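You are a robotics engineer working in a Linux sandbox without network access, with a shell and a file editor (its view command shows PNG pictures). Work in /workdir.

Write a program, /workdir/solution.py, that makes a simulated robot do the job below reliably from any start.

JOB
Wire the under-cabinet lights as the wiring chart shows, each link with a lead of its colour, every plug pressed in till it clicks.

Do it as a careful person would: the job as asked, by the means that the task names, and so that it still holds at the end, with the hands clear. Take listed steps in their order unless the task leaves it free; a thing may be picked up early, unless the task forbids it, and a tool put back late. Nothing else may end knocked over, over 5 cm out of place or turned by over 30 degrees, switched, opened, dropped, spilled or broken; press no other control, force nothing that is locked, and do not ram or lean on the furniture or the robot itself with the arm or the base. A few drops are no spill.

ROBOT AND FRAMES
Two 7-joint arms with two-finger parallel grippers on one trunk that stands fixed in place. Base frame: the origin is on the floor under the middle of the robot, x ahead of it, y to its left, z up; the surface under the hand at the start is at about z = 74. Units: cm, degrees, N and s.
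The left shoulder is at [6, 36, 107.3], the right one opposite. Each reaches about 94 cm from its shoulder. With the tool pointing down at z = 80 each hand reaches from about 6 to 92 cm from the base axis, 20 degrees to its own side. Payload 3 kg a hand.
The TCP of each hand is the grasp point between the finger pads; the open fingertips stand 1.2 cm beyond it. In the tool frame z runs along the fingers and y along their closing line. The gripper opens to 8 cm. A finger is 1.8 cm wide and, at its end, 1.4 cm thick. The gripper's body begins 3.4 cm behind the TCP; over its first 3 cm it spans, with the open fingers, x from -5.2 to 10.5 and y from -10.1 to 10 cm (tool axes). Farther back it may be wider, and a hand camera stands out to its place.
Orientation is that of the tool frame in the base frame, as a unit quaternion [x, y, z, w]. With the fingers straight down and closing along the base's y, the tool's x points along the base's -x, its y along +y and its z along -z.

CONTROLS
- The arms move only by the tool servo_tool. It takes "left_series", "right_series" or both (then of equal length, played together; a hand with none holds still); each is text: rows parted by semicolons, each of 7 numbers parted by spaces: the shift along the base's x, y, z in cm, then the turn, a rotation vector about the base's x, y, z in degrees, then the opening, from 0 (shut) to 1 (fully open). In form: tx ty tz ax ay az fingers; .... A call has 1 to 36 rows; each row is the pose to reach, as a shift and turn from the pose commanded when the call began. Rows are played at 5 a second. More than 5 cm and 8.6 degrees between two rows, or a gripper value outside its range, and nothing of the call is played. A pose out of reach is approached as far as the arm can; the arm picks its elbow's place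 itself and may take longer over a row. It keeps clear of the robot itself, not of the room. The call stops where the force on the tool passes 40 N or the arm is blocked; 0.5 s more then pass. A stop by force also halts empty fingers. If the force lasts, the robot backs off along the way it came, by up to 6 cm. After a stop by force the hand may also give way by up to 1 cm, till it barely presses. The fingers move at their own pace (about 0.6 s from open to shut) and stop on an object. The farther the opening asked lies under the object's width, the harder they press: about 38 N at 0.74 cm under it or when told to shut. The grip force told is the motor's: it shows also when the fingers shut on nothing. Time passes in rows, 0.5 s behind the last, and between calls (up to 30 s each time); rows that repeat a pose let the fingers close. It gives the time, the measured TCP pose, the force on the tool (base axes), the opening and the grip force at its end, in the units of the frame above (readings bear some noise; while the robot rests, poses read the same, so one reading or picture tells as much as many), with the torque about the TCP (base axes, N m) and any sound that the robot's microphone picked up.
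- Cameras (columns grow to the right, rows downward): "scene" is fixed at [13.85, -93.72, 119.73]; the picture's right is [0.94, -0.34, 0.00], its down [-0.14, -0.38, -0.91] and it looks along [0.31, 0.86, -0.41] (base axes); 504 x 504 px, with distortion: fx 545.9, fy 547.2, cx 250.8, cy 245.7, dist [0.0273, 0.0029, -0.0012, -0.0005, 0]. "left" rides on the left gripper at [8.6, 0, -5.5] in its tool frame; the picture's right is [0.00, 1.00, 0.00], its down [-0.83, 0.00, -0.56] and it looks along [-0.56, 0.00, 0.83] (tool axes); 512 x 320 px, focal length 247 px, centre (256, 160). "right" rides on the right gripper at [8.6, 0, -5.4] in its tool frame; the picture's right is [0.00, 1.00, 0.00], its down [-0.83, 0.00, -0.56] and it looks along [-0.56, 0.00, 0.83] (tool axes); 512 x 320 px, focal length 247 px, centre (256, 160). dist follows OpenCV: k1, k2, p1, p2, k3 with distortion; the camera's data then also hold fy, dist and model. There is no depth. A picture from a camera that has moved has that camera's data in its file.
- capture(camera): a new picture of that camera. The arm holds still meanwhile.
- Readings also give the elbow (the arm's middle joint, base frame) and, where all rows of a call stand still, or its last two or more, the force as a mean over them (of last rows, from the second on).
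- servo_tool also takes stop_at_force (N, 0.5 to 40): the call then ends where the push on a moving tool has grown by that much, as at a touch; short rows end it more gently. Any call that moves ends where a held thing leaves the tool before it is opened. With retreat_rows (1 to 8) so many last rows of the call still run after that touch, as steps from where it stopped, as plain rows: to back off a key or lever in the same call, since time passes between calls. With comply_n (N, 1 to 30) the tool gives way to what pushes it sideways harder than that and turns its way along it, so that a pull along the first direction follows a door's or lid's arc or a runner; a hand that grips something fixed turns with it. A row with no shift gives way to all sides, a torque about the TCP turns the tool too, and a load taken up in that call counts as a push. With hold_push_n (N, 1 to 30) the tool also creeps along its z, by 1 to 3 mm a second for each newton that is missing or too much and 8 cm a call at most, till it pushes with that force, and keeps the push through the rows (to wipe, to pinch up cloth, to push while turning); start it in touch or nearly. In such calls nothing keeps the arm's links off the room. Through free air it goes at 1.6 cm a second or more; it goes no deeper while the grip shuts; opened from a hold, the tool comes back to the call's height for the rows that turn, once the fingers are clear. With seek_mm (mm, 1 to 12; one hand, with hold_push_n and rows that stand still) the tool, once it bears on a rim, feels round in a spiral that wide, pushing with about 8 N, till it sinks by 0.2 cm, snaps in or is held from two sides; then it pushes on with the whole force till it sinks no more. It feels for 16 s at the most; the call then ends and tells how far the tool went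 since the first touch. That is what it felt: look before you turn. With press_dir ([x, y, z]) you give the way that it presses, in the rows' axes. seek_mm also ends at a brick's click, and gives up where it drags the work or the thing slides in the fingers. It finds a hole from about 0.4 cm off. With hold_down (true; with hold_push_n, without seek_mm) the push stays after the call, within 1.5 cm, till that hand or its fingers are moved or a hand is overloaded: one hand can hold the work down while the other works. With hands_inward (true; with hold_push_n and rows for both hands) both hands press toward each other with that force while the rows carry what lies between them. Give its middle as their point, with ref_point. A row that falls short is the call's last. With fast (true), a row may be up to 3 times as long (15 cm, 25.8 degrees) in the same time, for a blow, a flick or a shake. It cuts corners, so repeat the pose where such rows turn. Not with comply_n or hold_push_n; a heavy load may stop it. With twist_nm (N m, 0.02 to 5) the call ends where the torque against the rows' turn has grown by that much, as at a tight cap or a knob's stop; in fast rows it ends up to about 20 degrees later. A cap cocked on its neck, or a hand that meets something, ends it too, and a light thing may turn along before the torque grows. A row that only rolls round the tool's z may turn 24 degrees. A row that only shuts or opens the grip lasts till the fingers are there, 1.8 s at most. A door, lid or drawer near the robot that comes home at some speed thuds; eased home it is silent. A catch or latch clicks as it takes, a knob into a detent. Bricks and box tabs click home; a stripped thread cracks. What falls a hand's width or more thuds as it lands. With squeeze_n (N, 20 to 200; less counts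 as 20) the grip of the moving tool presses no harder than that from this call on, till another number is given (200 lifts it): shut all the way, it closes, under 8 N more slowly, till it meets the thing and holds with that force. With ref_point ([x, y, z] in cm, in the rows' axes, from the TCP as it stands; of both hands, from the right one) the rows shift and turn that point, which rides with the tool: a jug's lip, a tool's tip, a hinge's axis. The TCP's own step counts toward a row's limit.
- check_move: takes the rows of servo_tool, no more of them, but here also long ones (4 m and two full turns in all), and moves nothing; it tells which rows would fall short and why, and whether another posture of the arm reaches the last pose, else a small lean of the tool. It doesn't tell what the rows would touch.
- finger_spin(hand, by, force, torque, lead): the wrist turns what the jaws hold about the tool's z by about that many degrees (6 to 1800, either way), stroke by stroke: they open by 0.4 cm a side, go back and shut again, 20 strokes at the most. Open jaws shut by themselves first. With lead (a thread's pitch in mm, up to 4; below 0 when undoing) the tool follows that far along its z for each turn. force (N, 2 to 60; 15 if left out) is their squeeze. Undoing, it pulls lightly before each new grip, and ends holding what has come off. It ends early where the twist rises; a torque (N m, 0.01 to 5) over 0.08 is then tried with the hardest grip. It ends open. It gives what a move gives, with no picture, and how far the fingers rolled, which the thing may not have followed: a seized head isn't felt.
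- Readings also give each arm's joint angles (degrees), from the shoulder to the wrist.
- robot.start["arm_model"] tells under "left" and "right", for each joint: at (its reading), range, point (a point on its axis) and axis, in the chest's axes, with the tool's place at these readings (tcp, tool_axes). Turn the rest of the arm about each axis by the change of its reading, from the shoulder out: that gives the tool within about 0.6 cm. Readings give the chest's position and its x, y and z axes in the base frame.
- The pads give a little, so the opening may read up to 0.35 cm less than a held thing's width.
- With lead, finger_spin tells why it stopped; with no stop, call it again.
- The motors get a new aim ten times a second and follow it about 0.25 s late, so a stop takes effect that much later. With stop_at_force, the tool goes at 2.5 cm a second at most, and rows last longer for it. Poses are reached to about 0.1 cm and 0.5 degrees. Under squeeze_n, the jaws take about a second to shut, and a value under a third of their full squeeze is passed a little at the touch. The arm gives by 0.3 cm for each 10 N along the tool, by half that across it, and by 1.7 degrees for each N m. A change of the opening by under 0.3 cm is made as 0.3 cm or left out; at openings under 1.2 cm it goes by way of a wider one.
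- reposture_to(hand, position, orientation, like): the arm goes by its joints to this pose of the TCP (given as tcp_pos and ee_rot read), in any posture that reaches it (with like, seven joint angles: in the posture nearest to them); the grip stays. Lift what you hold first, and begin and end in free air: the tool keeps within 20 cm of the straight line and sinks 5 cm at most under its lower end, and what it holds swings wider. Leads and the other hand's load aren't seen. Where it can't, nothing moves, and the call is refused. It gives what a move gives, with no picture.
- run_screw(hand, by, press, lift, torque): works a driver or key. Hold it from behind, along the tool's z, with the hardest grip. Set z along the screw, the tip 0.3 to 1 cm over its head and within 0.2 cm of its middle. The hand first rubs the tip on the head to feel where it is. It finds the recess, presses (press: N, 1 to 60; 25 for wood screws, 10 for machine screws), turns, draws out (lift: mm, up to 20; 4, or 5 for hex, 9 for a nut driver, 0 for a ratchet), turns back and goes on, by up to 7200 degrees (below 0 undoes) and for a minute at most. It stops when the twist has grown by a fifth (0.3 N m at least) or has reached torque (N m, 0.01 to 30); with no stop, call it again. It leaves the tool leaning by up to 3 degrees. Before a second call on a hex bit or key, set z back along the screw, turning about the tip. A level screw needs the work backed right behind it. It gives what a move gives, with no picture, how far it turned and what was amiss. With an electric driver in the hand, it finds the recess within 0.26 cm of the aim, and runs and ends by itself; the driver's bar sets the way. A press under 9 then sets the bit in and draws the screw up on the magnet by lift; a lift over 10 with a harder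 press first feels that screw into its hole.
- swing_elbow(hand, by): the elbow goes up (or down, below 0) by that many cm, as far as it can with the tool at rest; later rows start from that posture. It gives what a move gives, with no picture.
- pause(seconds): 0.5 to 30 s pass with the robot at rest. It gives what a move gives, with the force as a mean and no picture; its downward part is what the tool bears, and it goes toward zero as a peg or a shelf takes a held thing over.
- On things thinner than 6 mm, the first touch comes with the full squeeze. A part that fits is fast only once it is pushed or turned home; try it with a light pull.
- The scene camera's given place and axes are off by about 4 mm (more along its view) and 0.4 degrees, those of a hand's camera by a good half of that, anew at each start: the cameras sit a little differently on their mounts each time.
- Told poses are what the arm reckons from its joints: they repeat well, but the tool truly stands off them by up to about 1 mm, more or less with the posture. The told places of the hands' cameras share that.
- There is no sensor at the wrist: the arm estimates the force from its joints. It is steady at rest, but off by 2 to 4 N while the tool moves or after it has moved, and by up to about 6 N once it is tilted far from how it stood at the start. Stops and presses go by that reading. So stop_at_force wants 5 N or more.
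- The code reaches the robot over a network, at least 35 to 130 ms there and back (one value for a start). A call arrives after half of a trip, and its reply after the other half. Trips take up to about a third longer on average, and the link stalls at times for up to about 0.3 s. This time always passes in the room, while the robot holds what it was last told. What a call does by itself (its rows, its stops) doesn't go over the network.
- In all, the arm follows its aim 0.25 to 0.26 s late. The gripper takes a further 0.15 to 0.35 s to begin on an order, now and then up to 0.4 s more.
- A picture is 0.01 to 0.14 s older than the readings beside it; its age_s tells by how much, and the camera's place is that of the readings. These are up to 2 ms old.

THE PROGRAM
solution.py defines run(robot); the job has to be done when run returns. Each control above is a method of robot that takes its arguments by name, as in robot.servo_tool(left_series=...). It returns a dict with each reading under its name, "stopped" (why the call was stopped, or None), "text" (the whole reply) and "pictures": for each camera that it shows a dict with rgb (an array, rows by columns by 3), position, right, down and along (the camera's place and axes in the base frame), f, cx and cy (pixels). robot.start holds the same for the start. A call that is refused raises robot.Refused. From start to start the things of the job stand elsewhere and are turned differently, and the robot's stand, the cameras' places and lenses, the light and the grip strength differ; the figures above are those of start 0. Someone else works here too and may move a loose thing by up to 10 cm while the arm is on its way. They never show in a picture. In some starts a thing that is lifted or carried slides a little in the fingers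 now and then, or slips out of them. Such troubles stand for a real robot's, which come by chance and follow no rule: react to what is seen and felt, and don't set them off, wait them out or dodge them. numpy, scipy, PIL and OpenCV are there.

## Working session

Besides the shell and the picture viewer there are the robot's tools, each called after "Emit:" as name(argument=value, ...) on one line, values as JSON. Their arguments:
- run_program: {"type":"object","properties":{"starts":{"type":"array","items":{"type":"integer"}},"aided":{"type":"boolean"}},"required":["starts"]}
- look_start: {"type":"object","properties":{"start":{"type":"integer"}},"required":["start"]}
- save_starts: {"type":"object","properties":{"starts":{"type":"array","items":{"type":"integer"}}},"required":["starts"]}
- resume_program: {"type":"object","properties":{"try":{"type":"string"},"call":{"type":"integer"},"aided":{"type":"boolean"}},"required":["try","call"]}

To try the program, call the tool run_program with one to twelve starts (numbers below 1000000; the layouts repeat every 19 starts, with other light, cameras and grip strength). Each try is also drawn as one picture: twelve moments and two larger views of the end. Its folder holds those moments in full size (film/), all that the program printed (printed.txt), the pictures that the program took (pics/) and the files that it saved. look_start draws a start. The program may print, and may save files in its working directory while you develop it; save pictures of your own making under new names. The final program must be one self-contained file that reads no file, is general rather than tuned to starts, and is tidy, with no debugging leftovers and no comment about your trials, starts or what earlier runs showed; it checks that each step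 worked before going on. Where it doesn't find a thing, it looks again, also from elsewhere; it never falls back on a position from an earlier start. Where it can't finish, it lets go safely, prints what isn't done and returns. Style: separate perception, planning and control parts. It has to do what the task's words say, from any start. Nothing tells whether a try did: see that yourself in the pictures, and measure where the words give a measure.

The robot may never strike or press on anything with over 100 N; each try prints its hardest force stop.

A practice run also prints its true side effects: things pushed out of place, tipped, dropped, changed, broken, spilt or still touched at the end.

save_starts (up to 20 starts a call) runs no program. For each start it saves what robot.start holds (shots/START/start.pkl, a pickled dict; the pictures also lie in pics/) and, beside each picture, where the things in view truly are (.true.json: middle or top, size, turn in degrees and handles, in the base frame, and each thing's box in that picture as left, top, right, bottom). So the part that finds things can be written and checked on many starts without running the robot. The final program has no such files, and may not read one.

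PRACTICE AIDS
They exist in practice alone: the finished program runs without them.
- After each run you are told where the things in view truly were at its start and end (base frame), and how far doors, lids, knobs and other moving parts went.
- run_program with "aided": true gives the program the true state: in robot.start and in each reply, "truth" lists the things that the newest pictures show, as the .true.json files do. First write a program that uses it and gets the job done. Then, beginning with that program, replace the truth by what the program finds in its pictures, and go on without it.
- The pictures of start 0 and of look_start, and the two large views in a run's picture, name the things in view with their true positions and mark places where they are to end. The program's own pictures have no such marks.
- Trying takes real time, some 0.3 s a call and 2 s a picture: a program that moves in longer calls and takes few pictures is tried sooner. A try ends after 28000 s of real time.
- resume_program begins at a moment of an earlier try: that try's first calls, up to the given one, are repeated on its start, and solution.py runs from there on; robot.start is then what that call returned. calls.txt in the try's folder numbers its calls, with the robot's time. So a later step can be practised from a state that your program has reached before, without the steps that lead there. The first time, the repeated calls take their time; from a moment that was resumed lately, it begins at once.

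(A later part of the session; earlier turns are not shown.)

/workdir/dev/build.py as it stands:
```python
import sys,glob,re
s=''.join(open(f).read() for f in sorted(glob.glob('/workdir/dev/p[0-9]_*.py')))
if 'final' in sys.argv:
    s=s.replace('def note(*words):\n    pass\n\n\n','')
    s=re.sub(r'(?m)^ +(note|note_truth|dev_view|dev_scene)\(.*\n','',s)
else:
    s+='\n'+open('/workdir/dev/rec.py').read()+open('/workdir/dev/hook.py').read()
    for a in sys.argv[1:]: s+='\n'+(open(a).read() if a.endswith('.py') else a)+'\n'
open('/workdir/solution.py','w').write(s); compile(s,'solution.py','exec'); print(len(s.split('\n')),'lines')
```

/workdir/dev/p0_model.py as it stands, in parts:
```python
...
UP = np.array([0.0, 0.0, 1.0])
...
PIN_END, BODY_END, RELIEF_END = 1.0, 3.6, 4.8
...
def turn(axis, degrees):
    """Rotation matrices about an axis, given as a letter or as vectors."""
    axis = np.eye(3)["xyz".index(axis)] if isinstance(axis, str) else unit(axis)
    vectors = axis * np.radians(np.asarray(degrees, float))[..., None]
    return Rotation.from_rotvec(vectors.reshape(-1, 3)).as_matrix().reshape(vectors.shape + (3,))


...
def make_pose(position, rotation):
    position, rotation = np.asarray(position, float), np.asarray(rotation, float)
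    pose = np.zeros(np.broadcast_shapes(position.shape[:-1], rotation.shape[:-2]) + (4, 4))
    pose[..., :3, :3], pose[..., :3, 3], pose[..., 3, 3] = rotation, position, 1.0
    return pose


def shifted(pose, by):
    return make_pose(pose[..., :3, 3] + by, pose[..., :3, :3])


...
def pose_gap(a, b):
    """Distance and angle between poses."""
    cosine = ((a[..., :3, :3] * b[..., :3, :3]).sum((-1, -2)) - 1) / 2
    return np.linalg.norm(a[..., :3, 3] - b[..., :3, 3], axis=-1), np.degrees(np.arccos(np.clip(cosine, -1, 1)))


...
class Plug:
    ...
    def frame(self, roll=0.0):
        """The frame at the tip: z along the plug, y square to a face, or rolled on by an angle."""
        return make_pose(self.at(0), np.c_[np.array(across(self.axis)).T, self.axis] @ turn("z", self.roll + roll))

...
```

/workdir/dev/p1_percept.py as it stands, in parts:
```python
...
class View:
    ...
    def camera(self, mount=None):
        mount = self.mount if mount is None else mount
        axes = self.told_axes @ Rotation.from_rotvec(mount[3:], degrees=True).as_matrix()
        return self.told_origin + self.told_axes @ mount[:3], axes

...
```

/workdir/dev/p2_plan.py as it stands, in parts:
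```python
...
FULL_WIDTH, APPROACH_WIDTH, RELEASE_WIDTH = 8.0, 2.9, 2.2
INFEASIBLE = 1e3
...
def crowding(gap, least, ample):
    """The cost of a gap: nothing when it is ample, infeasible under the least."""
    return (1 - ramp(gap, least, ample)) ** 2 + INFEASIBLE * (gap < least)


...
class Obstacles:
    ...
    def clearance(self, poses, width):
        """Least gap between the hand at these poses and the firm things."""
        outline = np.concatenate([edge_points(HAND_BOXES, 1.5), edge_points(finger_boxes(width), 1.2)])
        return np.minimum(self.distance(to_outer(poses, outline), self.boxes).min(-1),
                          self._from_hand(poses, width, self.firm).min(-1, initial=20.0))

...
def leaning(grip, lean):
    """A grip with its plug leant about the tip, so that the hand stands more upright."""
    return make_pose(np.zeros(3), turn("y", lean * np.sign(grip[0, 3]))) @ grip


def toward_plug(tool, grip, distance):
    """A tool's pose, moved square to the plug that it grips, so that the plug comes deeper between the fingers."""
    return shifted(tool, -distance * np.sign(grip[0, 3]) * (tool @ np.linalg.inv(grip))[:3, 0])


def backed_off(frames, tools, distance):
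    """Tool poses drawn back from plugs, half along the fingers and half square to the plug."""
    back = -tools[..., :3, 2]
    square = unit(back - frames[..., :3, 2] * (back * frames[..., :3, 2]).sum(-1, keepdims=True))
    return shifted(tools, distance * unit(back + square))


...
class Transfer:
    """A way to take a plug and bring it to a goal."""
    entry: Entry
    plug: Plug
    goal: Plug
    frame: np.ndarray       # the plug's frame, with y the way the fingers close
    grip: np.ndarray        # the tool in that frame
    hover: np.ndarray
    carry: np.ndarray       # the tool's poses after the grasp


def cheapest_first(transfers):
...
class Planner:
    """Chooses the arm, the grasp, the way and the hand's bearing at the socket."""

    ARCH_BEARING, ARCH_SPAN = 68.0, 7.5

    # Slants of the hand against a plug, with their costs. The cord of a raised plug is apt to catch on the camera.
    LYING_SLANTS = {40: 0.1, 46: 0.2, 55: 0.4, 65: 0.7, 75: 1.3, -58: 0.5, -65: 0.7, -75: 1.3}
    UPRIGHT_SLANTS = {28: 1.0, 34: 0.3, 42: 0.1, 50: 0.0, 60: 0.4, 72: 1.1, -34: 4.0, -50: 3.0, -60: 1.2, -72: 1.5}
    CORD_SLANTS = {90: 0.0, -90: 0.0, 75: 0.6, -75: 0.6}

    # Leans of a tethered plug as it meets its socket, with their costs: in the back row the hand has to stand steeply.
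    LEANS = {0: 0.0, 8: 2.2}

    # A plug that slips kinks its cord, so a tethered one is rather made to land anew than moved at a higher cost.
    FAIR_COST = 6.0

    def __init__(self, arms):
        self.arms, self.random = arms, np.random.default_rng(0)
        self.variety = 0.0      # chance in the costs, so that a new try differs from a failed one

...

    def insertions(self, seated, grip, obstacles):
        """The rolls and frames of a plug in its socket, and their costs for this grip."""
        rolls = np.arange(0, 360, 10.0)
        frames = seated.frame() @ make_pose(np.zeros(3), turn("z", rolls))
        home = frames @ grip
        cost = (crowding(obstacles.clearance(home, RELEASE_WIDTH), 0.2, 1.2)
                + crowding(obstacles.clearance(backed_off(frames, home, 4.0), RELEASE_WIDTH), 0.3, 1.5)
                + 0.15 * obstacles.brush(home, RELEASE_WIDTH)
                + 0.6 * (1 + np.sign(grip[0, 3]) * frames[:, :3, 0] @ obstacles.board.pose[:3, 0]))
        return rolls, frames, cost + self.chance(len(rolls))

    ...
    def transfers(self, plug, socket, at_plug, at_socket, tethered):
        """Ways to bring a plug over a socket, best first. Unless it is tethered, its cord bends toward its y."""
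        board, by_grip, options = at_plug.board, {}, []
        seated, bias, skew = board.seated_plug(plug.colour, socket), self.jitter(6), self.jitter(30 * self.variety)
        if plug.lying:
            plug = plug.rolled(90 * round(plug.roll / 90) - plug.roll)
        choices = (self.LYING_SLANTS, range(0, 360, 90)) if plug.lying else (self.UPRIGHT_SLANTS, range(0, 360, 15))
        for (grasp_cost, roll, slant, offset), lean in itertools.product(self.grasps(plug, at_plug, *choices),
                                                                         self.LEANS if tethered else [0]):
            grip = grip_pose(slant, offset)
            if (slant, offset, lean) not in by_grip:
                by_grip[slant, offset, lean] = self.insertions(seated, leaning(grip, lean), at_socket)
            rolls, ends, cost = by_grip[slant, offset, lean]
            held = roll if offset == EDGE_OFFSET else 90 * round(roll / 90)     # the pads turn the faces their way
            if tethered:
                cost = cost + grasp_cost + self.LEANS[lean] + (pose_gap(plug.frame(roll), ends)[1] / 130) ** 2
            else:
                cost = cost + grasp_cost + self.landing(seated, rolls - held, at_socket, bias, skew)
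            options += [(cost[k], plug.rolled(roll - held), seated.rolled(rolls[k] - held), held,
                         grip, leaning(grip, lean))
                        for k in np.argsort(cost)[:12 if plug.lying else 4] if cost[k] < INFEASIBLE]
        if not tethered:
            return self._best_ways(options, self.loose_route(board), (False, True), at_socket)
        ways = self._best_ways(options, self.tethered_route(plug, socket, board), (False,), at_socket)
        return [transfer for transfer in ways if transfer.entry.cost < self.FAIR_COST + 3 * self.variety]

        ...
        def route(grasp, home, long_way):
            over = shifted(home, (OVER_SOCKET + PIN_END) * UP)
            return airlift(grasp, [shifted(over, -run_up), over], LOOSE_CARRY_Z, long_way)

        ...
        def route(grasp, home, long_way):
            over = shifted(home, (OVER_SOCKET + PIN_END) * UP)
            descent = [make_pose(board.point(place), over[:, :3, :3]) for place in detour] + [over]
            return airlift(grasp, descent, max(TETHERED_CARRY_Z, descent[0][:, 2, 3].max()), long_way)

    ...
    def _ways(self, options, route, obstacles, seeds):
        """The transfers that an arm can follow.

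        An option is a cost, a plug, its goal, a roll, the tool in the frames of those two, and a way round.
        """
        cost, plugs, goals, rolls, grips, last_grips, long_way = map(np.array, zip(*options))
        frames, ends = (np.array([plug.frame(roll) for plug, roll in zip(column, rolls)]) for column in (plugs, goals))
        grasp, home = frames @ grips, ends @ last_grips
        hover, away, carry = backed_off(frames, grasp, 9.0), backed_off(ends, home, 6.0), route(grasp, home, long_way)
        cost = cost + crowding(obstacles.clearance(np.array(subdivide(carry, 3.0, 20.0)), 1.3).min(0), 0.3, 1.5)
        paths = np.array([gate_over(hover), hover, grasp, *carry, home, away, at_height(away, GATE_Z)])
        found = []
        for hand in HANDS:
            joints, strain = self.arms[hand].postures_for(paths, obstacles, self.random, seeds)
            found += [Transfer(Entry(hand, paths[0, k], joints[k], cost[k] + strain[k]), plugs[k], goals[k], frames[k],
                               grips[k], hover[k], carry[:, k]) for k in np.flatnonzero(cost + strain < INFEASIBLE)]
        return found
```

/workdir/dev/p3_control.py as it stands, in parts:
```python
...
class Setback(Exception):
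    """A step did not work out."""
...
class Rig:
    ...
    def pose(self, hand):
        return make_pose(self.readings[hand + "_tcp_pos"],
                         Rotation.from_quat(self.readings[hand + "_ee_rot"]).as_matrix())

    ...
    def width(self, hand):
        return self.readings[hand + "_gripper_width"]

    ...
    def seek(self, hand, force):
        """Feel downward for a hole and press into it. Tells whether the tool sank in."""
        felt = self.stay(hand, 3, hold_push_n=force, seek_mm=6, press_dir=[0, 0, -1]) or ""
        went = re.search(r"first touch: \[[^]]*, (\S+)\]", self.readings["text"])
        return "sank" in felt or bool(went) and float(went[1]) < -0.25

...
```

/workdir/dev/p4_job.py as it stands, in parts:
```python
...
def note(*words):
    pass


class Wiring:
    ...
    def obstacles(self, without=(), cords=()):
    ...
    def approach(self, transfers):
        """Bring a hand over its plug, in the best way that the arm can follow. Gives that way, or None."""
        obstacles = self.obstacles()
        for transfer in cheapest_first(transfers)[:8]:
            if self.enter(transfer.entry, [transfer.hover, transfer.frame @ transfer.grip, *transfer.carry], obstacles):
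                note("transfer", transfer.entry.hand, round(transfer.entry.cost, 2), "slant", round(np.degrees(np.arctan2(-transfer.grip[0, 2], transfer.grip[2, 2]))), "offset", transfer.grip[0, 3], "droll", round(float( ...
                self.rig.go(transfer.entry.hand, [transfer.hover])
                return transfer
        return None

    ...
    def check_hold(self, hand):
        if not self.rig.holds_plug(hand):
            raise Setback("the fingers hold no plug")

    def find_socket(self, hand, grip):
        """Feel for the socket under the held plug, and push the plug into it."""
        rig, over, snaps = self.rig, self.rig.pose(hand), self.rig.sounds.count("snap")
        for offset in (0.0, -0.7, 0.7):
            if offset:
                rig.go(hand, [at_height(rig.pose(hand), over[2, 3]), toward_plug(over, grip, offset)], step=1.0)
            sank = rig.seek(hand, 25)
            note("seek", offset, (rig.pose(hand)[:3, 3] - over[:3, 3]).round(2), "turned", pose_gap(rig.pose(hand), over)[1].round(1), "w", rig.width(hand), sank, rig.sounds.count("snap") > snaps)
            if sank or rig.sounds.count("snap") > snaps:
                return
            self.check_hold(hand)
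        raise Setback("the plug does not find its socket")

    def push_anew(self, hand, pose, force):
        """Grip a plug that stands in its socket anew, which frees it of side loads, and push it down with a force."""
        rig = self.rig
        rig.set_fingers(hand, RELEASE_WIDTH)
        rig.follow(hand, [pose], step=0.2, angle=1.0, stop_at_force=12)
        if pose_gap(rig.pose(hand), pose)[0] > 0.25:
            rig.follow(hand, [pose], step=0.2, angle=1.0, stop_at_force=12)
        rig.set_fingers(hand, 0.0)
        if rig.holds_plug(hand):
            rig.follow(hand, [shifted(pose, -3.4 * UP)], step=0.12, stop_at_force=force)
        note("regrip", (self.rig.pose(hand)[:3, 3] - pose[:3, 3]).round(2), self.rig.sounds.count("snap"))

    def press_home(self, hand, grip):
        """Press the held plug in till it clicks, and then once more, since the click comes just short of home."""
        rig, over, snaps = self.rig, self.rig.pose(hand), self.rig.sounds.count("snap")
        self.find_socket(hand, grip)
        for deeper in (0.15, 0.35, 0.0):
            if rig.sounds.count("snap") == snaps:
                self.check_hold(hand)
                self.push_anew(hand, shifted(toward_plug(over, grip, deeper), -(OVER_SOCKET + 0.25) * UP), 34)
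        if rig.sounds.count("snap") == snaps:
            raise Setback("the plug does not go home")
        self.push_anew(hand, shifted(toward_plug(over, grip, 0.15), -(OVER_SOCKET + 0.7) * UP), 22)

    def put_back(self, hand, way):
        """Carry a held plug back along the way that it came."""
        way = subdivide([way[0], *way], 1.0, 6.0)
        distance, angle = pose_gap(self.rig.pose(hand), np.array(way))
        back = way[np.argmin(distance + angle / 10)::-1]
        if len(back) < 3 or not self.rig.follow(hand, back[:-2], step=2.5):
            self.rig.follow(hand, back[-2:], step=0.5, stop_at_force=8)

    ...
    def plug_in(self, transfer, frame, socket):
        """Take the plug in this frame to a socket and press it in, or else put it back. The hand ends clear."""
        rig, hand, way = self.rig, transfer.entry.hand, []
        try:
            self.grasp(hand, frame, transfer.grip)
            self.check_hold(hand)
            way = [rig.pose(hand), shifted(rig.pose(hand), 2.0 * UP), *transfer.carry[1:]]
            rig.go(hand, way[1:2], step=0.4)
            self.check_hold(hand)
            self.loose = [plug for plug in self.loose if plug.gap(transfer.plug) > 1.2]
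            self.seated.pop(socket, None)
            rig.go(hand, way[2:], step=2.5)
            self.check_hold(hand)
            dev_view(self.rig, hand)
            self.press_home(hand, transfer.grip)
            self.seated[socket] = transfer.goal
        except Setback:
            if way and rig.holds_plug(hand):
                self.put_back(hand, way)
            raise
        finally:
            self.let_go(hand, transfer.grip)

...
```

View /workdir/runs/037_start147/film.png

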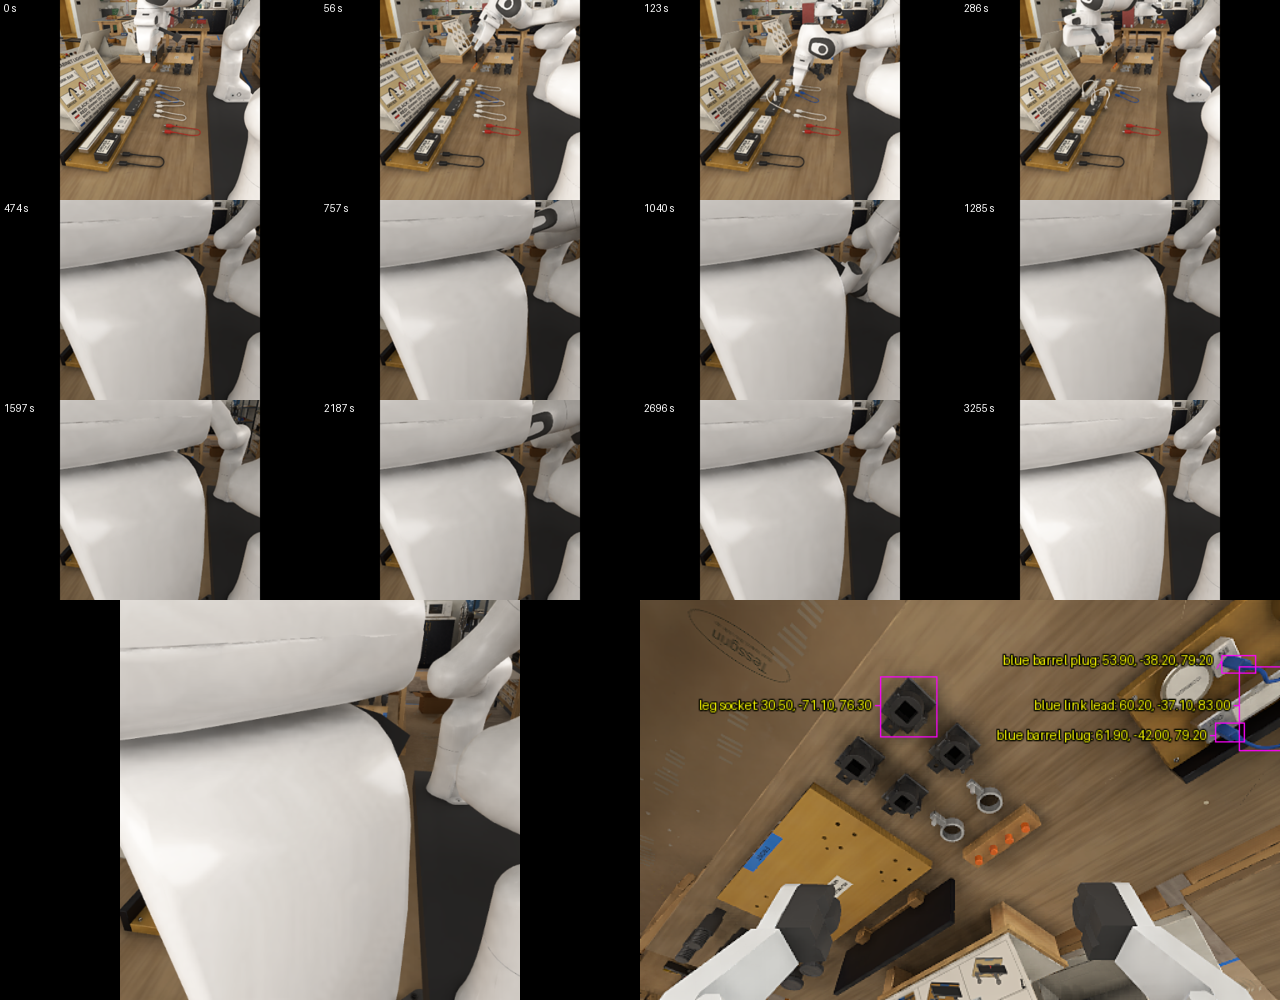

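```bash
cd /workdir && grep -h -B3 -A3 -E "^seek (-0.7|0.7)" runs/021_start79/trace.txt runs/031_start127/trace.txt runs/038_start147/trace.txt | grep -v near | sed -E "s/q \[[^]]*\]//" | cut -c1-420
```

```text
  559 servo_tool {'right_series': '3 rows', 'hold_push_n': 25, 'seek_mm': 6, 'press_dir': [0, 0, -1]} t=1214/1949 [68.15, -6.76, 80.98] w 1.22 F [4.1, 1.8, 2.3]  STOP stopped in row 3 (right hand): it sank and bears again, or is held from two sides; the commanded pose is now the measured one the right tool went since the first touch: [0.46, 0.15, -0.57]
seek -0.7 [-0.04 -0.36 -2.29] turned 2.4 w 1.22 True False
  560 servo_tool {'right_series': '4 rows'} t=1216/1952 [68.15, -6.76, 80.98] w 2.24 F [3.5, 0.7, 2.9]  
  561 servo_tool {'right_series': '2 rows'} t=1216/1952 [68.33, -6.34, 81.25] w 2.24 F [3.9, -0.5, 0.0]  
--
  280 servo_tool {'right_series': '3 rows', 'hold_push_n': 25, 'seek_mm': 6, 'press_dir': [0, 0, -1]} t=652/1124 [57.83, 26.24, 81.94] w 1.22 F [5.4, 1.2, 3.5]   the right tool went since the first touch: [-0.09, -0.65, -0.01]
seek -0.7 [-0.5  -1.19 -1.78] turned 0.9 w 1.22 False False
  281 servo_tool {'right_series': '4 rows'} t=653/1127 [58.32, 28.02, 83.14] w 1.22 F [3.1, 0.1, -3.0]  
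  282 servo_tool {'right_series': '1 rows'} t=654/1128 [58.73, 28.12, 83.78] w 1.22 F [1.8, 1.1, -5.7]  
  283 servo_tool {'right_series': '3 rows', 'hold_push_n': 25, 'seek_mm': 6, 'press_dir': [0, 0, -1]} t=661/1143 [58.46, 27.68, 81.01] w 1.22 F [1.8, 0.1, -2.5]  STOP stopped in row 3 (right hand): it sank and bears again, or is held from two sides; the commanded pose is now the measured one the right tool went since the first touch: [-0.28, -0.39, -0.95] heard: snap
seek 0.7 [ 0.13  0.25 -2.71] turned 1.4 w 1.22 True True
  284 servo_tool {'right_series': '4 rows'} t=663/1145 [58.45, 27.68, 81.01] w 2.23 F [1.6, -0.2, -3.0]  
  285 servo_tool {'right_series': '5 rows', 'stop_at_force': 12} t=666/1149 [55.67, 22.85, 83.08] w 2.23 F [2.0, 1.0, -3.6]  
--
  102 servo_tool {'left_series': '3 rows', 'hold_push_n': 25, 'seek_mm': 6, 'press_dir': [0, 0, -1]} t=270/459 [52.87, -6.65, 81.54] w 1.23 F [4.3, 0.7, 9.3]   the left tool went since the first touch: [-0.07, -0.62, -0.03]
seek -0.7 [-0.39 -0.03 -1.82] turned 0.3 w 1.23 False False
  103 servo_tool {'left_series': '3 rows'} t=271/462 [53.34, -7.27, 83.01] w 1.23 F [-1.0, 0.0, 2.4]  
  104 servo_tool {'left_series': '1 rows'} t=272/465 [53.7, -7.32, 83.43] w 1.23 F [-1.0, -0.6, 1.9]  
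--
  105 servo_tool {'left_series': '3 rows', 'hold_push_n': 25, 'seek_mm': 6, 'press_dir': [0, 0, -1]} t=281/487 [53.52, -6.68, 80.59] w 1.23 F [-0.6, -1.7, 3.6]  STOP stopped in row 3 (left hand): it sank and bears again, or is held from two sides; the commanded pose is now the measured one the left tool went since the first touch: [-0.12, 0.63, -0.97] heard: snap
seek 0.7 [ 0.26 -0.06 -2.77] turned 2.8 w 1.23 True True
  106 servo_tool {'left_series': '4 rows'} t=282/489 [53.52, -6.68, 80.59] w 2.24 F [-0.3, -0.4, 3.4]  
```

```bash
cd /workdir && grep -B7 -A1 -m1 -E "^seek -0.7" runs/031_start127/trace.txt | sed -E "s/q \[[^]]*\]//" | cut -c1-330; echo; grep -B8 -A1 -m1 -E "^seek -0.7" runs/038_start147/trace.txt | sed -E "s/q \[[^]]*\]//" | cut -c1-330; cat > tmp/t62.py <<'E'
import glob,re,sys,numpy as np
R=[]
for f in sorted(sum((glob.glob(f'runs/{p}_*/trace.txt') for p in sys.argv[1:]),[])):
    L=open(f).read().split('\n'); t0=0
    for l in L:
        m=re.search(r't=(\d+)/',l)
        if not m: continue
        if 'seek_mm' in l:
            w=re.search(r'first touch: \[(.*?)\]',l)
            R.append((int(m[1])-t0,w and np.hypot(*eval(w[1])[:2]),f[5:17]))
        t0=int(m[1])
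d=np.array([r[0] for r in R]); print(len(d),np.bincount(d))
E
python tmp/t62.py 028 031 034 036 038
```

```text
seek 0.0 [ 0.18  0.3  -2.26] turned 1.3 w 1.22 False False
  278 servo_tool {'right_series': '5 rows'} t=633/1078 [58.12, 26.51, 83.19] w 1.22 F [2.0, 1.1, -3.2]  
    near [58.6, 27.3, 82.4] yaw 149.0 tilt 0 in tool [-0.08 -0.01  1.21]
  279 servo_tool {'right_series': '1 rows'} t=634/1080 [57.95, 26.82, 83.77] w 1.22 F [0.7, 0.1, -5.2]  
    near [58.4, 27.6, 83.0] yaw 150.0 tilt 0 in tool [-0.07  0.    1.18]
  280 servo_tool {'right_series': '3 rows', 'hold_push_n': 25, 'seek_mm': 6, 'press_dir': [0, 0, -1]} t=652/1124 [57.83, 26.24, 81.94] w 1.22 F [5.4, 1.2, 3.5]   the right tool went since the first touch: [-0.09, -0.65, -0.01]
    near [58.3, 27.0, 81.2] yaw 150.0 tilt 1 in tool [-0.07 -0.01  1.16]
seek -0.7 [-0.5  -1.19 -1.78] turned 0.9 w 1.22 False False
  281 servo_tool {'right_series': '4 rows'} t=653/1127 [58.32, 28.02, 83.14] w 1.22 F [3.1, 0.1, -3.0]  

    near [53.9, -7.5, 80.2] yaw 30.0 tilt 3 in tool [-0.17  0.03  1.23]
seek 0.0 [ 0.19 -0.06 -2.35] turned 1.3 w 1.26 False False
  100 servo_tool {'left_series': '4 rows'} t=250/412 [52.99, -6.38, 83.13] w 1.23 F [2.1, -0.8, 2.7]  
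    near [53.5, -7.2, 82.3] yaw 30.0 tilt 4 in tool [-0.2  -0.03  1.26]
  101 servo_tool {'left_series': '1 rows'} t=251/414 [52.96, -6.03, 83.39] w 1.23 F [1.5, -1.6, 2.0]  
    near [53.4, -6.8, 82.6] yaw 30.0 tilt 4 in tool [-0.2   0.01  1.17]
  102 servo_tool {'left_series': '3 rows', 'hold_push_n': 25, 'seek_mm': 6, 'press_dir': [0, 0, -1]} t=270/459 [52.87, -6.65, 81.54] w 1.23 F [4.3, 0.7, 9.3]   the left tool went since the first touch: [-0.07, -0.62, -0.03]
    near [53.3, -7.4, 80.8] yaw 30.0 tilt 5 in tool [-0.17  0.01  1.12]
seek -0.7 [-0.39 -0.03 -1.82] turned 0.3 w 1.23 False False
  103 servo_tool {'left_series': '3 rows'} t=271/462 [53.34, -7.27, 83.01] w 1.23 F [-1.0, 0.0, 2.4]  
510 [  0   0   0   0  46 222  58  29  42  29  19  14  11   6   3   4   1   0
  10  15   1]
```

```bash
cd /workdir && grep -h -B4 -E "^seek 0.0 .*False False" runs/0[23]*/trace.txt | grep -E "seek" | sed -E "s/q \[[^]]*\]//; s/servo_tool \{.*\} t=/t=/" | cut -c1-330; cat > tmp/t63.py <<'E'
import glob,re,sys,numpy as np,collections
R=[]
for f in sorted(sum((glob.glob(f'runs/{p}_*/trace.txt') for p in sys.argv[1:]),[])):
    L=open(f).read().split('\n'); t0=0
    for i,l in enumerate(L):
        m=re.search(r't=(\d+)/',l)
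        if not m: continue
        if 'seek_mm' in l:
            w=re.search(r'first touch: \[(.*?)\]',l); s=[x for x in L[i+1:i+5] if x.startswith('seek')]
            st=re.search(r'STOP stopped in row \d+ \(\w+ hand\): ([^;]*)',l)
            if s and w:
                dz=float(re.search(r'\[(.*?)\]',s[0])[1].split()[2])
                R.append((int(m[1])-t0,eval(w[1]),dz,st and st[1][:25],'snap' in l,f[5:17]))
        t0=int(m[1])
print(collections.Counter((r[0]>16,r[3],r[4]) for r in R))
for r in R:
    if r[0]>16 or not (r[3] or '').startswith('it sank'): print(r, 'touch',round(r[2]-r[1][2],2))
print(np.percentile([r[2]-r[1][2] for r in R],[0,1,5,25,50,75,95,99,100]))
E
python tmp/t63.py 028 031 034 036 038
```

```text
  556 t=1201/1926 [68.28, -6.55, 81.1] w 1.22 F [5.4, 0.4, 3.9]   the right tool went since the first touch: [0.01, -0.08, -0.25]
seek 0.0 [ 0.09 -0.15 -2.17] turned 1.5 w 1.22 False False
  108 t=256/457 [61.13, 12.83, 81.29] w 1.7 F [5.0, 1.8, 6.6]   the right tool went since the first touch: [0.03, -0.68, -0.11]
seek 0.0 [-0.01 -0.67 -1.5 ] turned 0.6 w 1.7 False False
  277 t=632/1075 [58.51, 27.73, 81.46] w 1.22 F [-2.9, 3.4, 4.0]   the right tool went since the first touch: [0.15, 0.1, -0.23]
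seek 0.0 [ 0.18  0.3  -2.26] turned 1.3 w 1.22 False False
  99 t=249/408 [53.45, -6.68, 81.01] w 1.26 F [-4.9, 8.1, 10.0]   the left tool went since the first touch: [0.11, -0.16, -0.25]
seek 0.0 [ 0.19 -0.06 -2.35] turned 1.3 w 1.26 False False
Counter({(False, 'it sank and bears again, ', True): 429, (False, 'it sank and bears again, ', False): 54, (True, None, False): 24, (True, 'it sank and bears again, ', False): 2, (False, 'the force on the tool pas', True): 1})
(19, (-0.27, -0.04, -0.28), -2.28, None, False, '028_start100') touch -2.0
(11, (-0.38, 0.09, -0.78), -3.0, 'the force on the tool pas', True, '028_start101') touch -2.22
(18, (0.03, -0.68, -0.11), -1.5, None, False, '028_start104') touch -1.39
(18, (0.49, 0.29, -0.29), -1.8, None, False, '028_start104') touch -1.51
(19, (-0.63, -0.34, -0.97), -2.65, 'it sank and bears again, ', False, '028_start105') touch -1.68
(19, (0.25, -0.18, -0.3), -2.11, None, False, '028_start110') touch -1.81
(19, (-0.16, -0.07, -0.28), -2.29, None, False, '028_start95/') touch -2.01
(18, (-0.27, 0.51, -0.44), -2.54, None, False, '031_start121') touch -2.1
(18, (-0.41, 0.09, -0.38), -2.22, None, False, '031_start121') touch -1.84
(18, (-0.14, -0.09, -0.3), -2.18, None, False, '031_start123') touch -1.88
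(19, (-0.16, 0.05, -0.34), -2.37, None, False, '031_start125') touch -2.03
(19, (0.15, 0.1, -0.23), -2.26, None, False, '031_start127') touch -2.03
(18, (-0.09, -0.65, -0.01), -1.78, None, False, '031_start127') touch -1.77
(19, (-0.05, -0.1, -0.27), -2.5, None, False, '031_start127') touch -2.23
(19, (0.01, -0.05, -0.3), -2.52, 'it sank and bears again, ', False, '031_start128') touch -2.22
(19, (0.2, -0.06, -0.36), -2.35, None, False, '034_start118') touch -1.99
(18, (-0.13, 0.03, -0.41), -2.6, None, False, '036_start132') touch -2.19
(18, (-0.37, -0.13, -0.32), -2.3, None, False, '036_start133') touch -1.98
(19, (-0.35, 0.16, -0.27), -2.25, None, False, '036_start134') touch -1.98
(19, (-0.06, -0.15, -0.41), -2.34, None, False, '036_start136') touch -1.93
(18, (-0.29, -0.31, -0.95), -2.19, None, False, '036_start136') touch -1.24
(19, (-0.63, -0.07, -0.51), -2.39, None, False, '036_start138') touch -1.88
(18, (0.19, -0.08, -0.36), -2.3, None, False, '036_start141') touch -1.94
(20, (0.07, -0.15, -0.36), -2.45, None, False, '036_start141') touch -2.09
(19, (-0.17, -0.07, -0.34), -2.44, None, False, '036_start143') touch -2.1
(19, (0.11, -0.16, -0.25), -2.35, None, False, '038_start147') touch -2.1
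(19, (-0.07, -0.62, -0.03), -1.82, None, False, '038_start147') touch -1.79
[-2.71   -2.3591 -2.28   -2.15   -2.05   -1.94   -1.72   -1.5109 -1.07  ]
```

```bash
cd /workdir && python - <<'E'
import re
def sub(f,a,b,n=1):
    s=open(f).read(); assert s.count(a)==n,(f,a,s.count(a)); open(f,'w').write(s.replace(a,b))
P='dev/p2_plan.py'; J='dev/p4_job.py'; C='dev/p3_control.py'
sub(P,'''def toward_plug(tool''','''def righted(grip, leant):
    """The grip that a hand which held a plug leaning takes on it once it stands upright."""
    return make_pose(grip[..., :3, 3], leant[..., :3, :3])


def toward_plug(tool''')
sub(P,'''    carry: np.ndarray       # the tool's poses after the grasp
''','''    carry: np.ndarray       # the tool's poses after the grasp
    home: np.ndarray        # the tool on the plug at its goal
''')
sub(P,'''    # Slants of the hand against a plug, with their costs. The cord of a raised plug is apt to catch on the camera.
''','''    # Slants of the hand against a plug, with their costs. At a small slant the hand's body pushes the cord of a
    # raised plug, and with it the plug; below 0 that cord is apt to catch on the camera.
''')
sub(P,'''{28: 1.0, 34: 0.3, 42: 0.1, 50: 0.0, 60: 0.4, 72: 1.1, -34: 4.0, -50: 3.0, -60: 1.2, -72: 1.5}''','''{34: 3.0, 42: 0.2, 50: 0.0, 60: 0.4, 72: 1.1, -50: 3.0, -60: 1.2, -72: 1.5}''')
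sub(P,'''LEANS = {0: 0.0, 8: 2.2}''','''LEANS = {0: 0.0, 8: 0.8, 16: 2.5}''')
sub(P,'''    def insertions(self, seated, grip, obstacles):
        """The rolls and frames of a plug in its socket, and their costs for this grip."""
        rolls = np.arange(0, 360, 10.0)
        frames = seated.frame() @ make_pose(np.zeros(3), turn("z", rolls))
        home = frames @ grip
        cost = (crowding(obstacles.clearance(home, RELEASE_WIDTH), 0.2, 1.2)
''','''    def insertions(self, seated, grip, leant, obstacles):
        """The rolls and frames of a plug in its socket, and their costs for a grip that meets it leaning."""
        rolls = np.arange(0, 360, 10.0)
        frames = seated.frame() @ make_pose(np.zeros(3), turn("z", rolls))
        home = frames @ righted(grip, leant)
        cost = (crowding(obstacles.clearance(np.array([frames @ leant, home]), RELEASE_WIDTH).min(0), 0.2, 1.2)
''')
sub(P,'''self.insertions(seated, leaning(grip, lean), at_socket)''','''self.insertions(seated, grip, leaning(grip, lean), at_socket)''')
sub(P,'''        cost, plugs, goals, rolls, grips, last_grips, long_way = map(np.array, zip(*options))''','''        cost, plugs, goals, rolls, grips, leant, long_way = map(np.array, zip(*options))''')
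sub(P,'''        grasp, home = frames @ grips, ends @ last_grips
        hover, away, carry = backed_off(frames, grasp, 9.0), backed_off(ends, home, 6.0), route(grasp, home, long_way)
''','''        grasp, home = frames @ grips, ends @ righted(grips, leant)
        hover, away = backed_off(frames, grasp, 9.0), backed_off(ends, home, 6.0)
        carry = route(grasp, ends @ leant, long_way)
''')
sub(P,'''                               grips[k], hover[k], carry[:, k]) for k in np.flatnonzero(cost + strain < INFEASIBLE)]''','''                               grips[k], hover[k], carry[:, k], home[k])
                      for k in np.flatnonzero(cost + strain < INFEASIBLE)]''')
s=open(J).read()
a=s.index('    def find_socket('); b=s.index('    def push_anew(')
s=s[:a]+s[b:]
a=s.index('    def press_home('); b=s.index('    def put_back(')
s=s[:a]+'''    def press_home(self, hand, home, grip):
        """Feel for the socket, press the plug in till it clicks, and then once more: it clicks just short of home."""
        rig, snaps = self.rig, self.rig.sounds.count("snap")
        sank = rig.seek(hand, 25)
        note("seek", (rig.pose(hand)[:3, 3] - home[:3, 3]).round(2), "turned", pose_gap(rig.pose(hand), home)[1].round(1), "w", rig.width(hand), sank, rig.sounds.count("snap") > snaps)
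        if not sank and rig.sounds.count("snap") == snaps:
            raise Setback("the plug does not find its socket")
        for deeper in (0.15, 0.35, 0.0):
            if rig.sounds.count("snap") == snaps:
                self.check_hold(hand)
                self.push_anew(hand, shifted(toward_plug(home, grip, deeper), 0.75 * PIN_END * UP), 34)
        if rig.sounds.count("snap") == snaps:
            raise Setback("the plug does not go home")
        self.push_anew(hand, shifted(toward_plug(home, grip, 0.15), 0.3 * PIN_END * UP), 22)

'''+s[b:]
s=s.replace('self.press_home(hand, transfer.grip)','self.press_home(hand, transfer.home, transfer.grip)')
s=s.replace('''"goal y", transfer.goal.frame()[:3, 1].round(2))''','''"goal y", transfer.goal.frame()[:3, 1].round(2), "lean", round(np.degrees(np.arccos(np.clip(-(transfer.home @ np.linalg.inv(transfer.grip))[2, 2], -1, 1)))))''')
open(J,'w').write(s)
sub(C,'float(went[1]) < -0.25','float(went[1]) < -0.18')
E
python dev/build.py "Wiring.STEPS=4"
```

```text
1776 lines
```

Emit:
run_program(starts=[147,150,102,105,110,128], aided=true)

```text
start 147: the program ran to its end; ended at 335 s after 145 calls; force stops 0; side effects: none; picture: runs/045_start147/film.png
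truly, at the start (base frame, cm): black link lead middle [38.2, 24.0, 74.3]; black barrel plug middle [46.4, 27.1, 74.6], turned -84.0 degrees; black barrel plug middle [46.9, 22.6, 74.6], turned -84.0 degrees; red link lead middle [25.7, 4.1, 74.3]; red barrel plug middle [34.0, 6.5, 74.6], turned -88.0 degrees; red barrel plug middle [34.1, 2.0, 74.6], turned -88.0 degrees; white link lead middle [32.7, -6.8, 74.3]; white barrel plug middle [41.3, -5.5, 74.6], turned -96.0 degrees; white barrel plug middle [40.9, -9.9, 74.6], turned -96.0 degrees; white link lead middle [34.4, -19.5, 74.5]; white barrel plug middle [41.8, -15.1, 74.6], turned -72.0 degrees; white barrel plug middle [43.1, -18.8, 74.7], turned -72.0 degrees; white link lead middle [38.3, -39.5, 74.3]; white barrel plug middle [46.8, -37.3, 74.6], turned -90.0 degrees; white barrel plug middle [46.8, -41.8, 74.6], turned -90.0 degrees; blue link lead middle [37.2, -25.4, 74.3]
truly, at the end (base frame, cm): white link lead middle [59.5, -9.8, 79.4]; white barrel plug middle [63.8, -4.2, 78.8], turned -168.0 degrees; white barrel plug middle [61.9, -16.0, 79.2], turned 80.0 degrees; white link lead middle [38.3, -39.5, 74.3]; white barrel plug middle [46.8, -37.3, 74.6], turned -90.0 degrees; white barrel plug middle [46.8, -41.8, 74.6], turned -90.0 degrees; leg socket middle [30.5, -71.1, 76.3], turned -90.0 degrees; leg socket middle [39.3, -71.1, 76.3], turned -90.0 degrees; leg socket middle [30.5, -82.6, 76.3], turned -90.0 degrees; leg socket middle [39.3, -82.6, 76.3], turned -90.0 degrees; toe kick clip middle [48.9, -73.0, 75.5], turned -90.0 degrees; lock pin middle [57.5, -71.6, 76.2], turned -90.0 degrees
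The white link needs another try: the fingers hold no plug.
Not done: the white link between hub 1 and sink IN.
Not done: the white link between hub 3 and nook IN.
Not done: the red link between dimmer OUT and hub IN.
Not done: the black link between driver OUT and dimmer IN.
Not done: the blue link between corner IN and range OUT.

start 150: the program ran to its end; ended at 350 s after 145 calls; force stops 0; side effects: none; picture: runs/045_start150/film.png
truly, at the start (base frame, cm): black link lead middle [41.8, 37.4, 74.3]; black barrel plug middle [50.5, 37.5, 74.6], turned -105.0 degrees; black barrel plug middle [49.4, 33.1, 74.6], turned -105.0 degrees; red link lead middle [38.3, 22.7, 74.3]; red barrel plug middle [45.2, 28.0, 74.6], turned -67.0 degrees; red barrel plug middle [47.0, 23.9, 74.6], turned -67.0 degrees; white link lead middle [40.1, 13.4, 74.3]; white barrel plug middle [48.8, 13.9, 74.6], turned -101.0 degrees; white barrel plug middle [47.9, 9.5, 74.7], turned -101.0 degrees; white link lead middle [48.3, 10.1, 74.3]; white barrel plug middle [56.9, 8.4, 74.6], turned -115.0 degrees; white barrel plug middle [55.0, 4.4, 74.6], turned -115.0 degrees; white link lead middle [44.4, -29.6, 74.3]; white barrel plug middle [52.1, -25.6, 74.6], turned -78.0 degrees; white barrel plug middle [53.1, -30.0, 74.6], turned -77.0 degrees; blue link lead middle [39.7, -17.9, 74.3]
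truly, at the end (base frame, cm): black link lead middle [41.8, 37.4, 74.3]; black barrel plug middle [50.5, 37.5, 74.6], turned -105.0 degrees; black barrel plug middle [49.4, 33.1, 74.6], turned -105.0 degrees; red link lead middle [38.3, 22.7, 74.3]; red barrel plug middle [45.2, 28.0, 74.6], turned -67.0 degrees; red barrel plug middle [47.0, 23.9, 74.6], turned -67.0 degrees; white link lead middle [69.8, 4.0, 84.3]; white barrel plug middle [71.9, -1.0, 79.3], turned 90.0 degrees; white barrel plug middle [63.9, 3.3, 79.9], turned 40.0 degrees; white link lead middle [67.7, 13.7, 83.2]; white barrel plug middle [71.9, 13.0, 79.2], turned 81.0 degrees; white barrel plug middle [63.9, 7.6, 79.8], turned 41.0 degrees; white link lead middle [44.4, -29.6, 74.3]; white barrel plug middle [52.1, -25.6, 74.6], turned -78.0 degrees; white barrel plug middle [53.1, -30.0, 74.6], turned -77.0 degrees; blue link lead middle [39.7, -17.9, 74.3]
Not done: the white link between hub 3 and nook IN.
Not done: the red link between dimmer OUT and hub IN.
Not done: the black link between driver OUT and dimmer IN.
Not done: the blue link between corner IN and range OUT.

start 102: the program ran to its end; ended at 372 s after 158 calls; force stops 0; side effects: none; picture: runs/045_start102/film.png
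truly, at the start (base frame, cm): black link lead middle [40.3, 30.7, 74.3]; black barrel plug middle [47.4, 35.8, 74.6], turned -69.0 degrees; black barrel plug middle [49.0, 31.6, 74.6], turned -69.0 degrees; red link lead middle [47.8, 27.5, 74.3]; red barrel plug middle [56.4, 29.8, 74.6], turned -95.0 degrees; red barrel plug middle [56.0, 25.3, 74.6], turned -95.0 degrees; white link lead middle [43.1, 13.6, 74.3]; white barrel plug middle [51.8, 12.4, 74.6], turned -112.0 degrees; white barrel plug middle [50.0, 8.3, 74.6], turned -112.0 degrees; white link lead middle [48.3, -0.8, 74.3]; white barrel plug middle [55.8, 3.7, 74.6], turned -74.0 degrees; white barrel plug middle [57.1, -0.7, 74.6], turned -74.0 degrees; white link lead middle [45.3, -27.2, 74.3]; white barrel plug middle [53.5, -24.1, 74.6], turned -84.0 degrees; white barrel plug middle [53.9, -28.6, 74.6], turned -84.0 degrees; blue link lead middle [44.3, -14.4, 74.3]
truly, at the end (base frame, cm): black link lead middle [40.3, 30.7, 74.3]; black barrel plug middle [47.4, 35.8, 74.6], turned -69.0 degrees; black barrel plug middle [49.0, 31.6, 74.6], turned -69.0 degrees; red link lead middle [47.8, 27.5, 74.3]; red barrel plug middle [56.4, 29.8, 74.6], turned -95.0 degrees; red barrel plug middle [56.0, 25.3, 74.6], turned -95.0 degrees; white link lead middle [67.8, 13.8, 83.5]; white barrel plug middle [72.0, 13.0, 79.3], turned 80.0 degrees; white barrel plug middle [63.9, 7.6, 79.8], turned 40.0 degrees; white link lead middle [67.8, -2.2, 84.2]; white barrel plug middle [63.9, 3.4, 79.8], turned 160.0 degrees; white barrel plug middle [71.9, -1.0, 79.2], turned 90.0 degrees; white link lead middle [45.3, -27.2, 74.3]; white barrel plug middle [53.5, -24.1, 74.6], turned -84.0 degrees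; white barrel plug middle [53.9, -28.6, 74.6], turned -84.0 degrees; blue link lead middle [44.3, -14.4, 74.3]
Not done: the white link between hub 3 and nook IN.
Not done: the red link between dimmer OUT and hub IN.
Not done: the black link between driver OUT and dimmer IN.
Not done: the blue link between corner IN and range OUT.

start 105: the program ran to its end; ended at 371 s after 155 calls; force stops 0; side effects: none; picture: runs/045_start105/film.png
truly, at the start (base frame, cm): black link lead middle [41.7, 26.3, 74.5]; black barrel plug middle [48.3, 32.2, 74.6], turned -62.0 degrees; black barrel plug middle [49.9, 28.6, 74.6], turned -60.0 degrees; red link lead middle [43.5, 21.0, 74.4]; red barrel plug middle [52.1, 21.8, 74.6], turned -100.0 degrees; red barrel plug middle [51.5, 17.2, 74.6], turned -100.0 degrees; white link lead middle [50.5, -0.6, 74.3]; white barrel plug middle [57.3, 4.9, 74.6], turned -65.0 degrees; white barrel plug middle [59.2, 0.8, 74.6], turned -65.0 degrees; white link lead middle [53.0, -8.8, 75.0]; white barrel plug middle [61.5, -7.0, 74.6], turned -95.0 degrees; white barrel plug middle [61.0, -11.4, 74.6], turned -95.0 degrees; white link lead middle [53.1, -23.7, 74.3]; white barrel plug middle [61.3, -26.7, 74.6], turned -125.0 degrees; white barrel plug middle [58.7, -30.4, 74.6], turned -125.0 degrees; blue link lead middle [44.3, -11.3, 74.3]
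truly, at the end (base frame, cm): black link lead middle [41.7, 26.3, 74.5]; black barrel plug middle [48.3, 32.2, 74.6], turned -62.0 degrees; black barrel plug middle [49.9, 28.6, 74.6], turned -60.0 degrees; red link lead middle [43.5, 21.0, 74.4]; red barrel plug middle [52.1, 21.8, 74.6], turned -100.0 degrees; red barrel plug middle [51.5, 17.2, 74.6], turned -100.0 degrees; white link lead middle [72.6, -7.2, 84.0]; white barrel plug middle [68.9, -1.6, 79.8], turned 159.0 degrees; white barrel plug middle [76.9, -6.0, 79.2], turned 91.0 degrees; white link lead middle [53.0, -8.1, 74.9]; white barrel plug middle [61.5, -7.0, 74.6], turned -98.0 degrees; white barrel plug middle [61.1, -11.3, 74.6], turned -102.0 degrees; white link lead middle [72.9, 8.7, 83.2]; white barrel plug middle [77.0, 8.0, 79.3], turned 81.0 degrees; white barrel plug middle [68.9, 2.6, 79.8], turned 30.0 degrees; blue link lead middle [44.3, -11.3, 74.3]
Not done: the white link between hub 3 and nook IN.
Not done: the red link between dimmer OUT and hub IN.
Not done: the black link between driver OUT and dimmer IN.
Not done: the blue link between corner IN and range OUT.

start 110: the program ran to its end; ended at 365 s after 152 calls; force stops 0; side effects: none; picture: runs/045_start110/film.png
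truly, at the start (base frame, cm): black link lead middle [37.2, 40.4, 74.3]; black barrel plug middle [45.8, 41.9, 74.6], turned -95.0 degrees; black barrel plug middle [45.4, 37.4, 74.6], turned -95.0 degrees; red link lead middle [40.7, 25.7, 74.3]; red barrel plug middle [48.7, 29.1, 74.6], turned -82.0 degrees; red barrel plug middle [49.4, 24.6, 74.6], turned -82.0 degrees; white link lead middle [45.3, 14.1, 74.3]; white barrel plug middle [53.9, 15.4, 74.6], turned -96.0 degrees; white barrel plug middle [53.4, 10.9, 74.6], turned -96.0 degrees; white link lead middle [47.0, -3.5, 74.3]; white barrel plug middle [55.4, -1.0, 74.6], turned -88.0 degrees; white barrel plug middle [55.5, -5.5, 74.6], turned -88.0 degrees; white link lead middle [42.4, -18.0, 74.3]; white barrel plug middle [50.6, -21.1, 74.6], turned -125.0 degrees; white barrel plug middle [48.0, -24.8, 74.6], turned -125.0 degrees; blue link lead middle [47.1, -11.1, 74.3]
truly, at the end (base frame, cm): black link lead middle [37.2, 40.4, 74.3]; black barrel plug middle [45.8, 41.9, 74.6], turned -95.0 degrees; black barrel plug middle [45.4, 37.4, 74.6], turned -95.0 degrees; red link lead middle [40.7, 25.7, 74.3]; red barrel plug middle [48.7, 29.1, 74.6], turned -82.0 degrees; red barrel plug middle [49.4, 24.6, 74.6], turned -82.0 degrees; white link lead middle [67.7, 13.9, 83.5]; white barrel plug middle [71.9, 13.0, 79.2], turned 81.0 degrees; white barrel plug middle [63.8, 7.7, 79.9], turned 40.0 degrees; white link lead middle [69.2, 3.8, 84.3]; white barrel plug middle [71.9, -1.0, 79.2], turned 91.0 degrees; white barrel plug middle [63.9, 3.4, 79.8], turned -21.0 degrees; white link lead middle [42.4, -18.0, 74.3]; white barrel plug middle [50.6, -21.1, 74.6], turned -125.0 degrees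; white barrel plug middle [48.0, -24.8, 74.6], turned -125.0 degrees; blue link lead middle [47.1, -11.1, 74.3]
Not done: the white link between hub 3 and nook IN.
Not done: the red link between dimmer OUT and hub IN.
Not done: the black link between driver OUT and dimmer IN.
Not done: the blue link between corner IN and range OUT.

start 128: the program ran to its end; ended at 337 s after 139 calls; force stops 0; side effects: none; picture: runs/045_start128/film.png
truly, at the start (base frame, cm): black link lead middle [38.2, 24.0, 74.3]; black barrel plug middle [46.4, 27.1, 74.6], turned -84.0 degrees; black barrel plug middle [46.9, 22.6, 74.6], turned -84.0 degrees; red link lead middle [25.7, 4.1, 74.3]; red barrel plug middle [34.0, 6.5, 74.6], turned -88.0 degrees; red barrel plug middle [34.1, 2.0, 74.6], turned -88.0 degrees; white link lead middle [32.7, -6.8, 74.3]; white barrel plug middle [41.3, -5.5, 74.6], turned -96.0 degrees; white barrel plug middle [40.9, -9.9, 74.6], turned -96.0 degrees; white link lead middle [34.4, -19.5, 74.5]; white barrel plug middle [41.8, -15.1, 74.6], turned -72.0 degrees; white barrel plug middle [43.1, -18.8, 74.7], turned -72.0 degrees; white link lead middle [38.3, -39.5, 74.3]; white barrel plug middle [46.8, -37.3, 74.6], turned -90.0 degrees; white barrel plug middle [46.8, -41.8, 74.6], turned -90.0 degrees; blue link lead middle [37.2, -25.4, 74.3]
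truly, at the end (base frame, cm): black link lead middle [38.2, 24.0, 74.3]; black barrel plug middle [46.4, 27.1, 74.6], turned -84.0 degrees; black barrel plug middle [46.9, 22.6, 74.6], turned -84.0 degrees; red link lead middle [25.7, 4.1, 74.3]; red barrel plug middle [34.0, 6.5, 74.6], turned -88.0 degrees; red barrel plug middle [34.1, 2.0, 74.6], turned -88.0 degrees; white link lead middle [57.6, -1.3, 83.1]; white barrel plug middle [61.9, -2.0, 79.2], turned 81.0 degrees; white barrel plug middle [53.9, -7.4, 79.8], turned 31.0 degrees; white link lead middle [57.8, -17.4, 84.4]; white barrel plug middle [53.9, -11.6, 79.8], turned 139.0 degrees; white barrel plug middle [62.0, -16.0, 79.3], turned 91.0 degrees; white link lead middle [38.3, -39.5, 74.3]; white barrel plug middle [46.8, -37.3, 74.6], turned -90.0 degrees; white barrel plug middle [46.8, -41.8, 74.6], turned -90.0 degrees; blue link lead middle [37.2, -25.4, 74.3]
Not done: the white link between hub 3 and nook IN.
Not done: the red link between dimmer OUT and hub IN.
Not done: the black link between driver OUT and dimmer IN.
Not done: the blue link between corner IN and range OUT.
```

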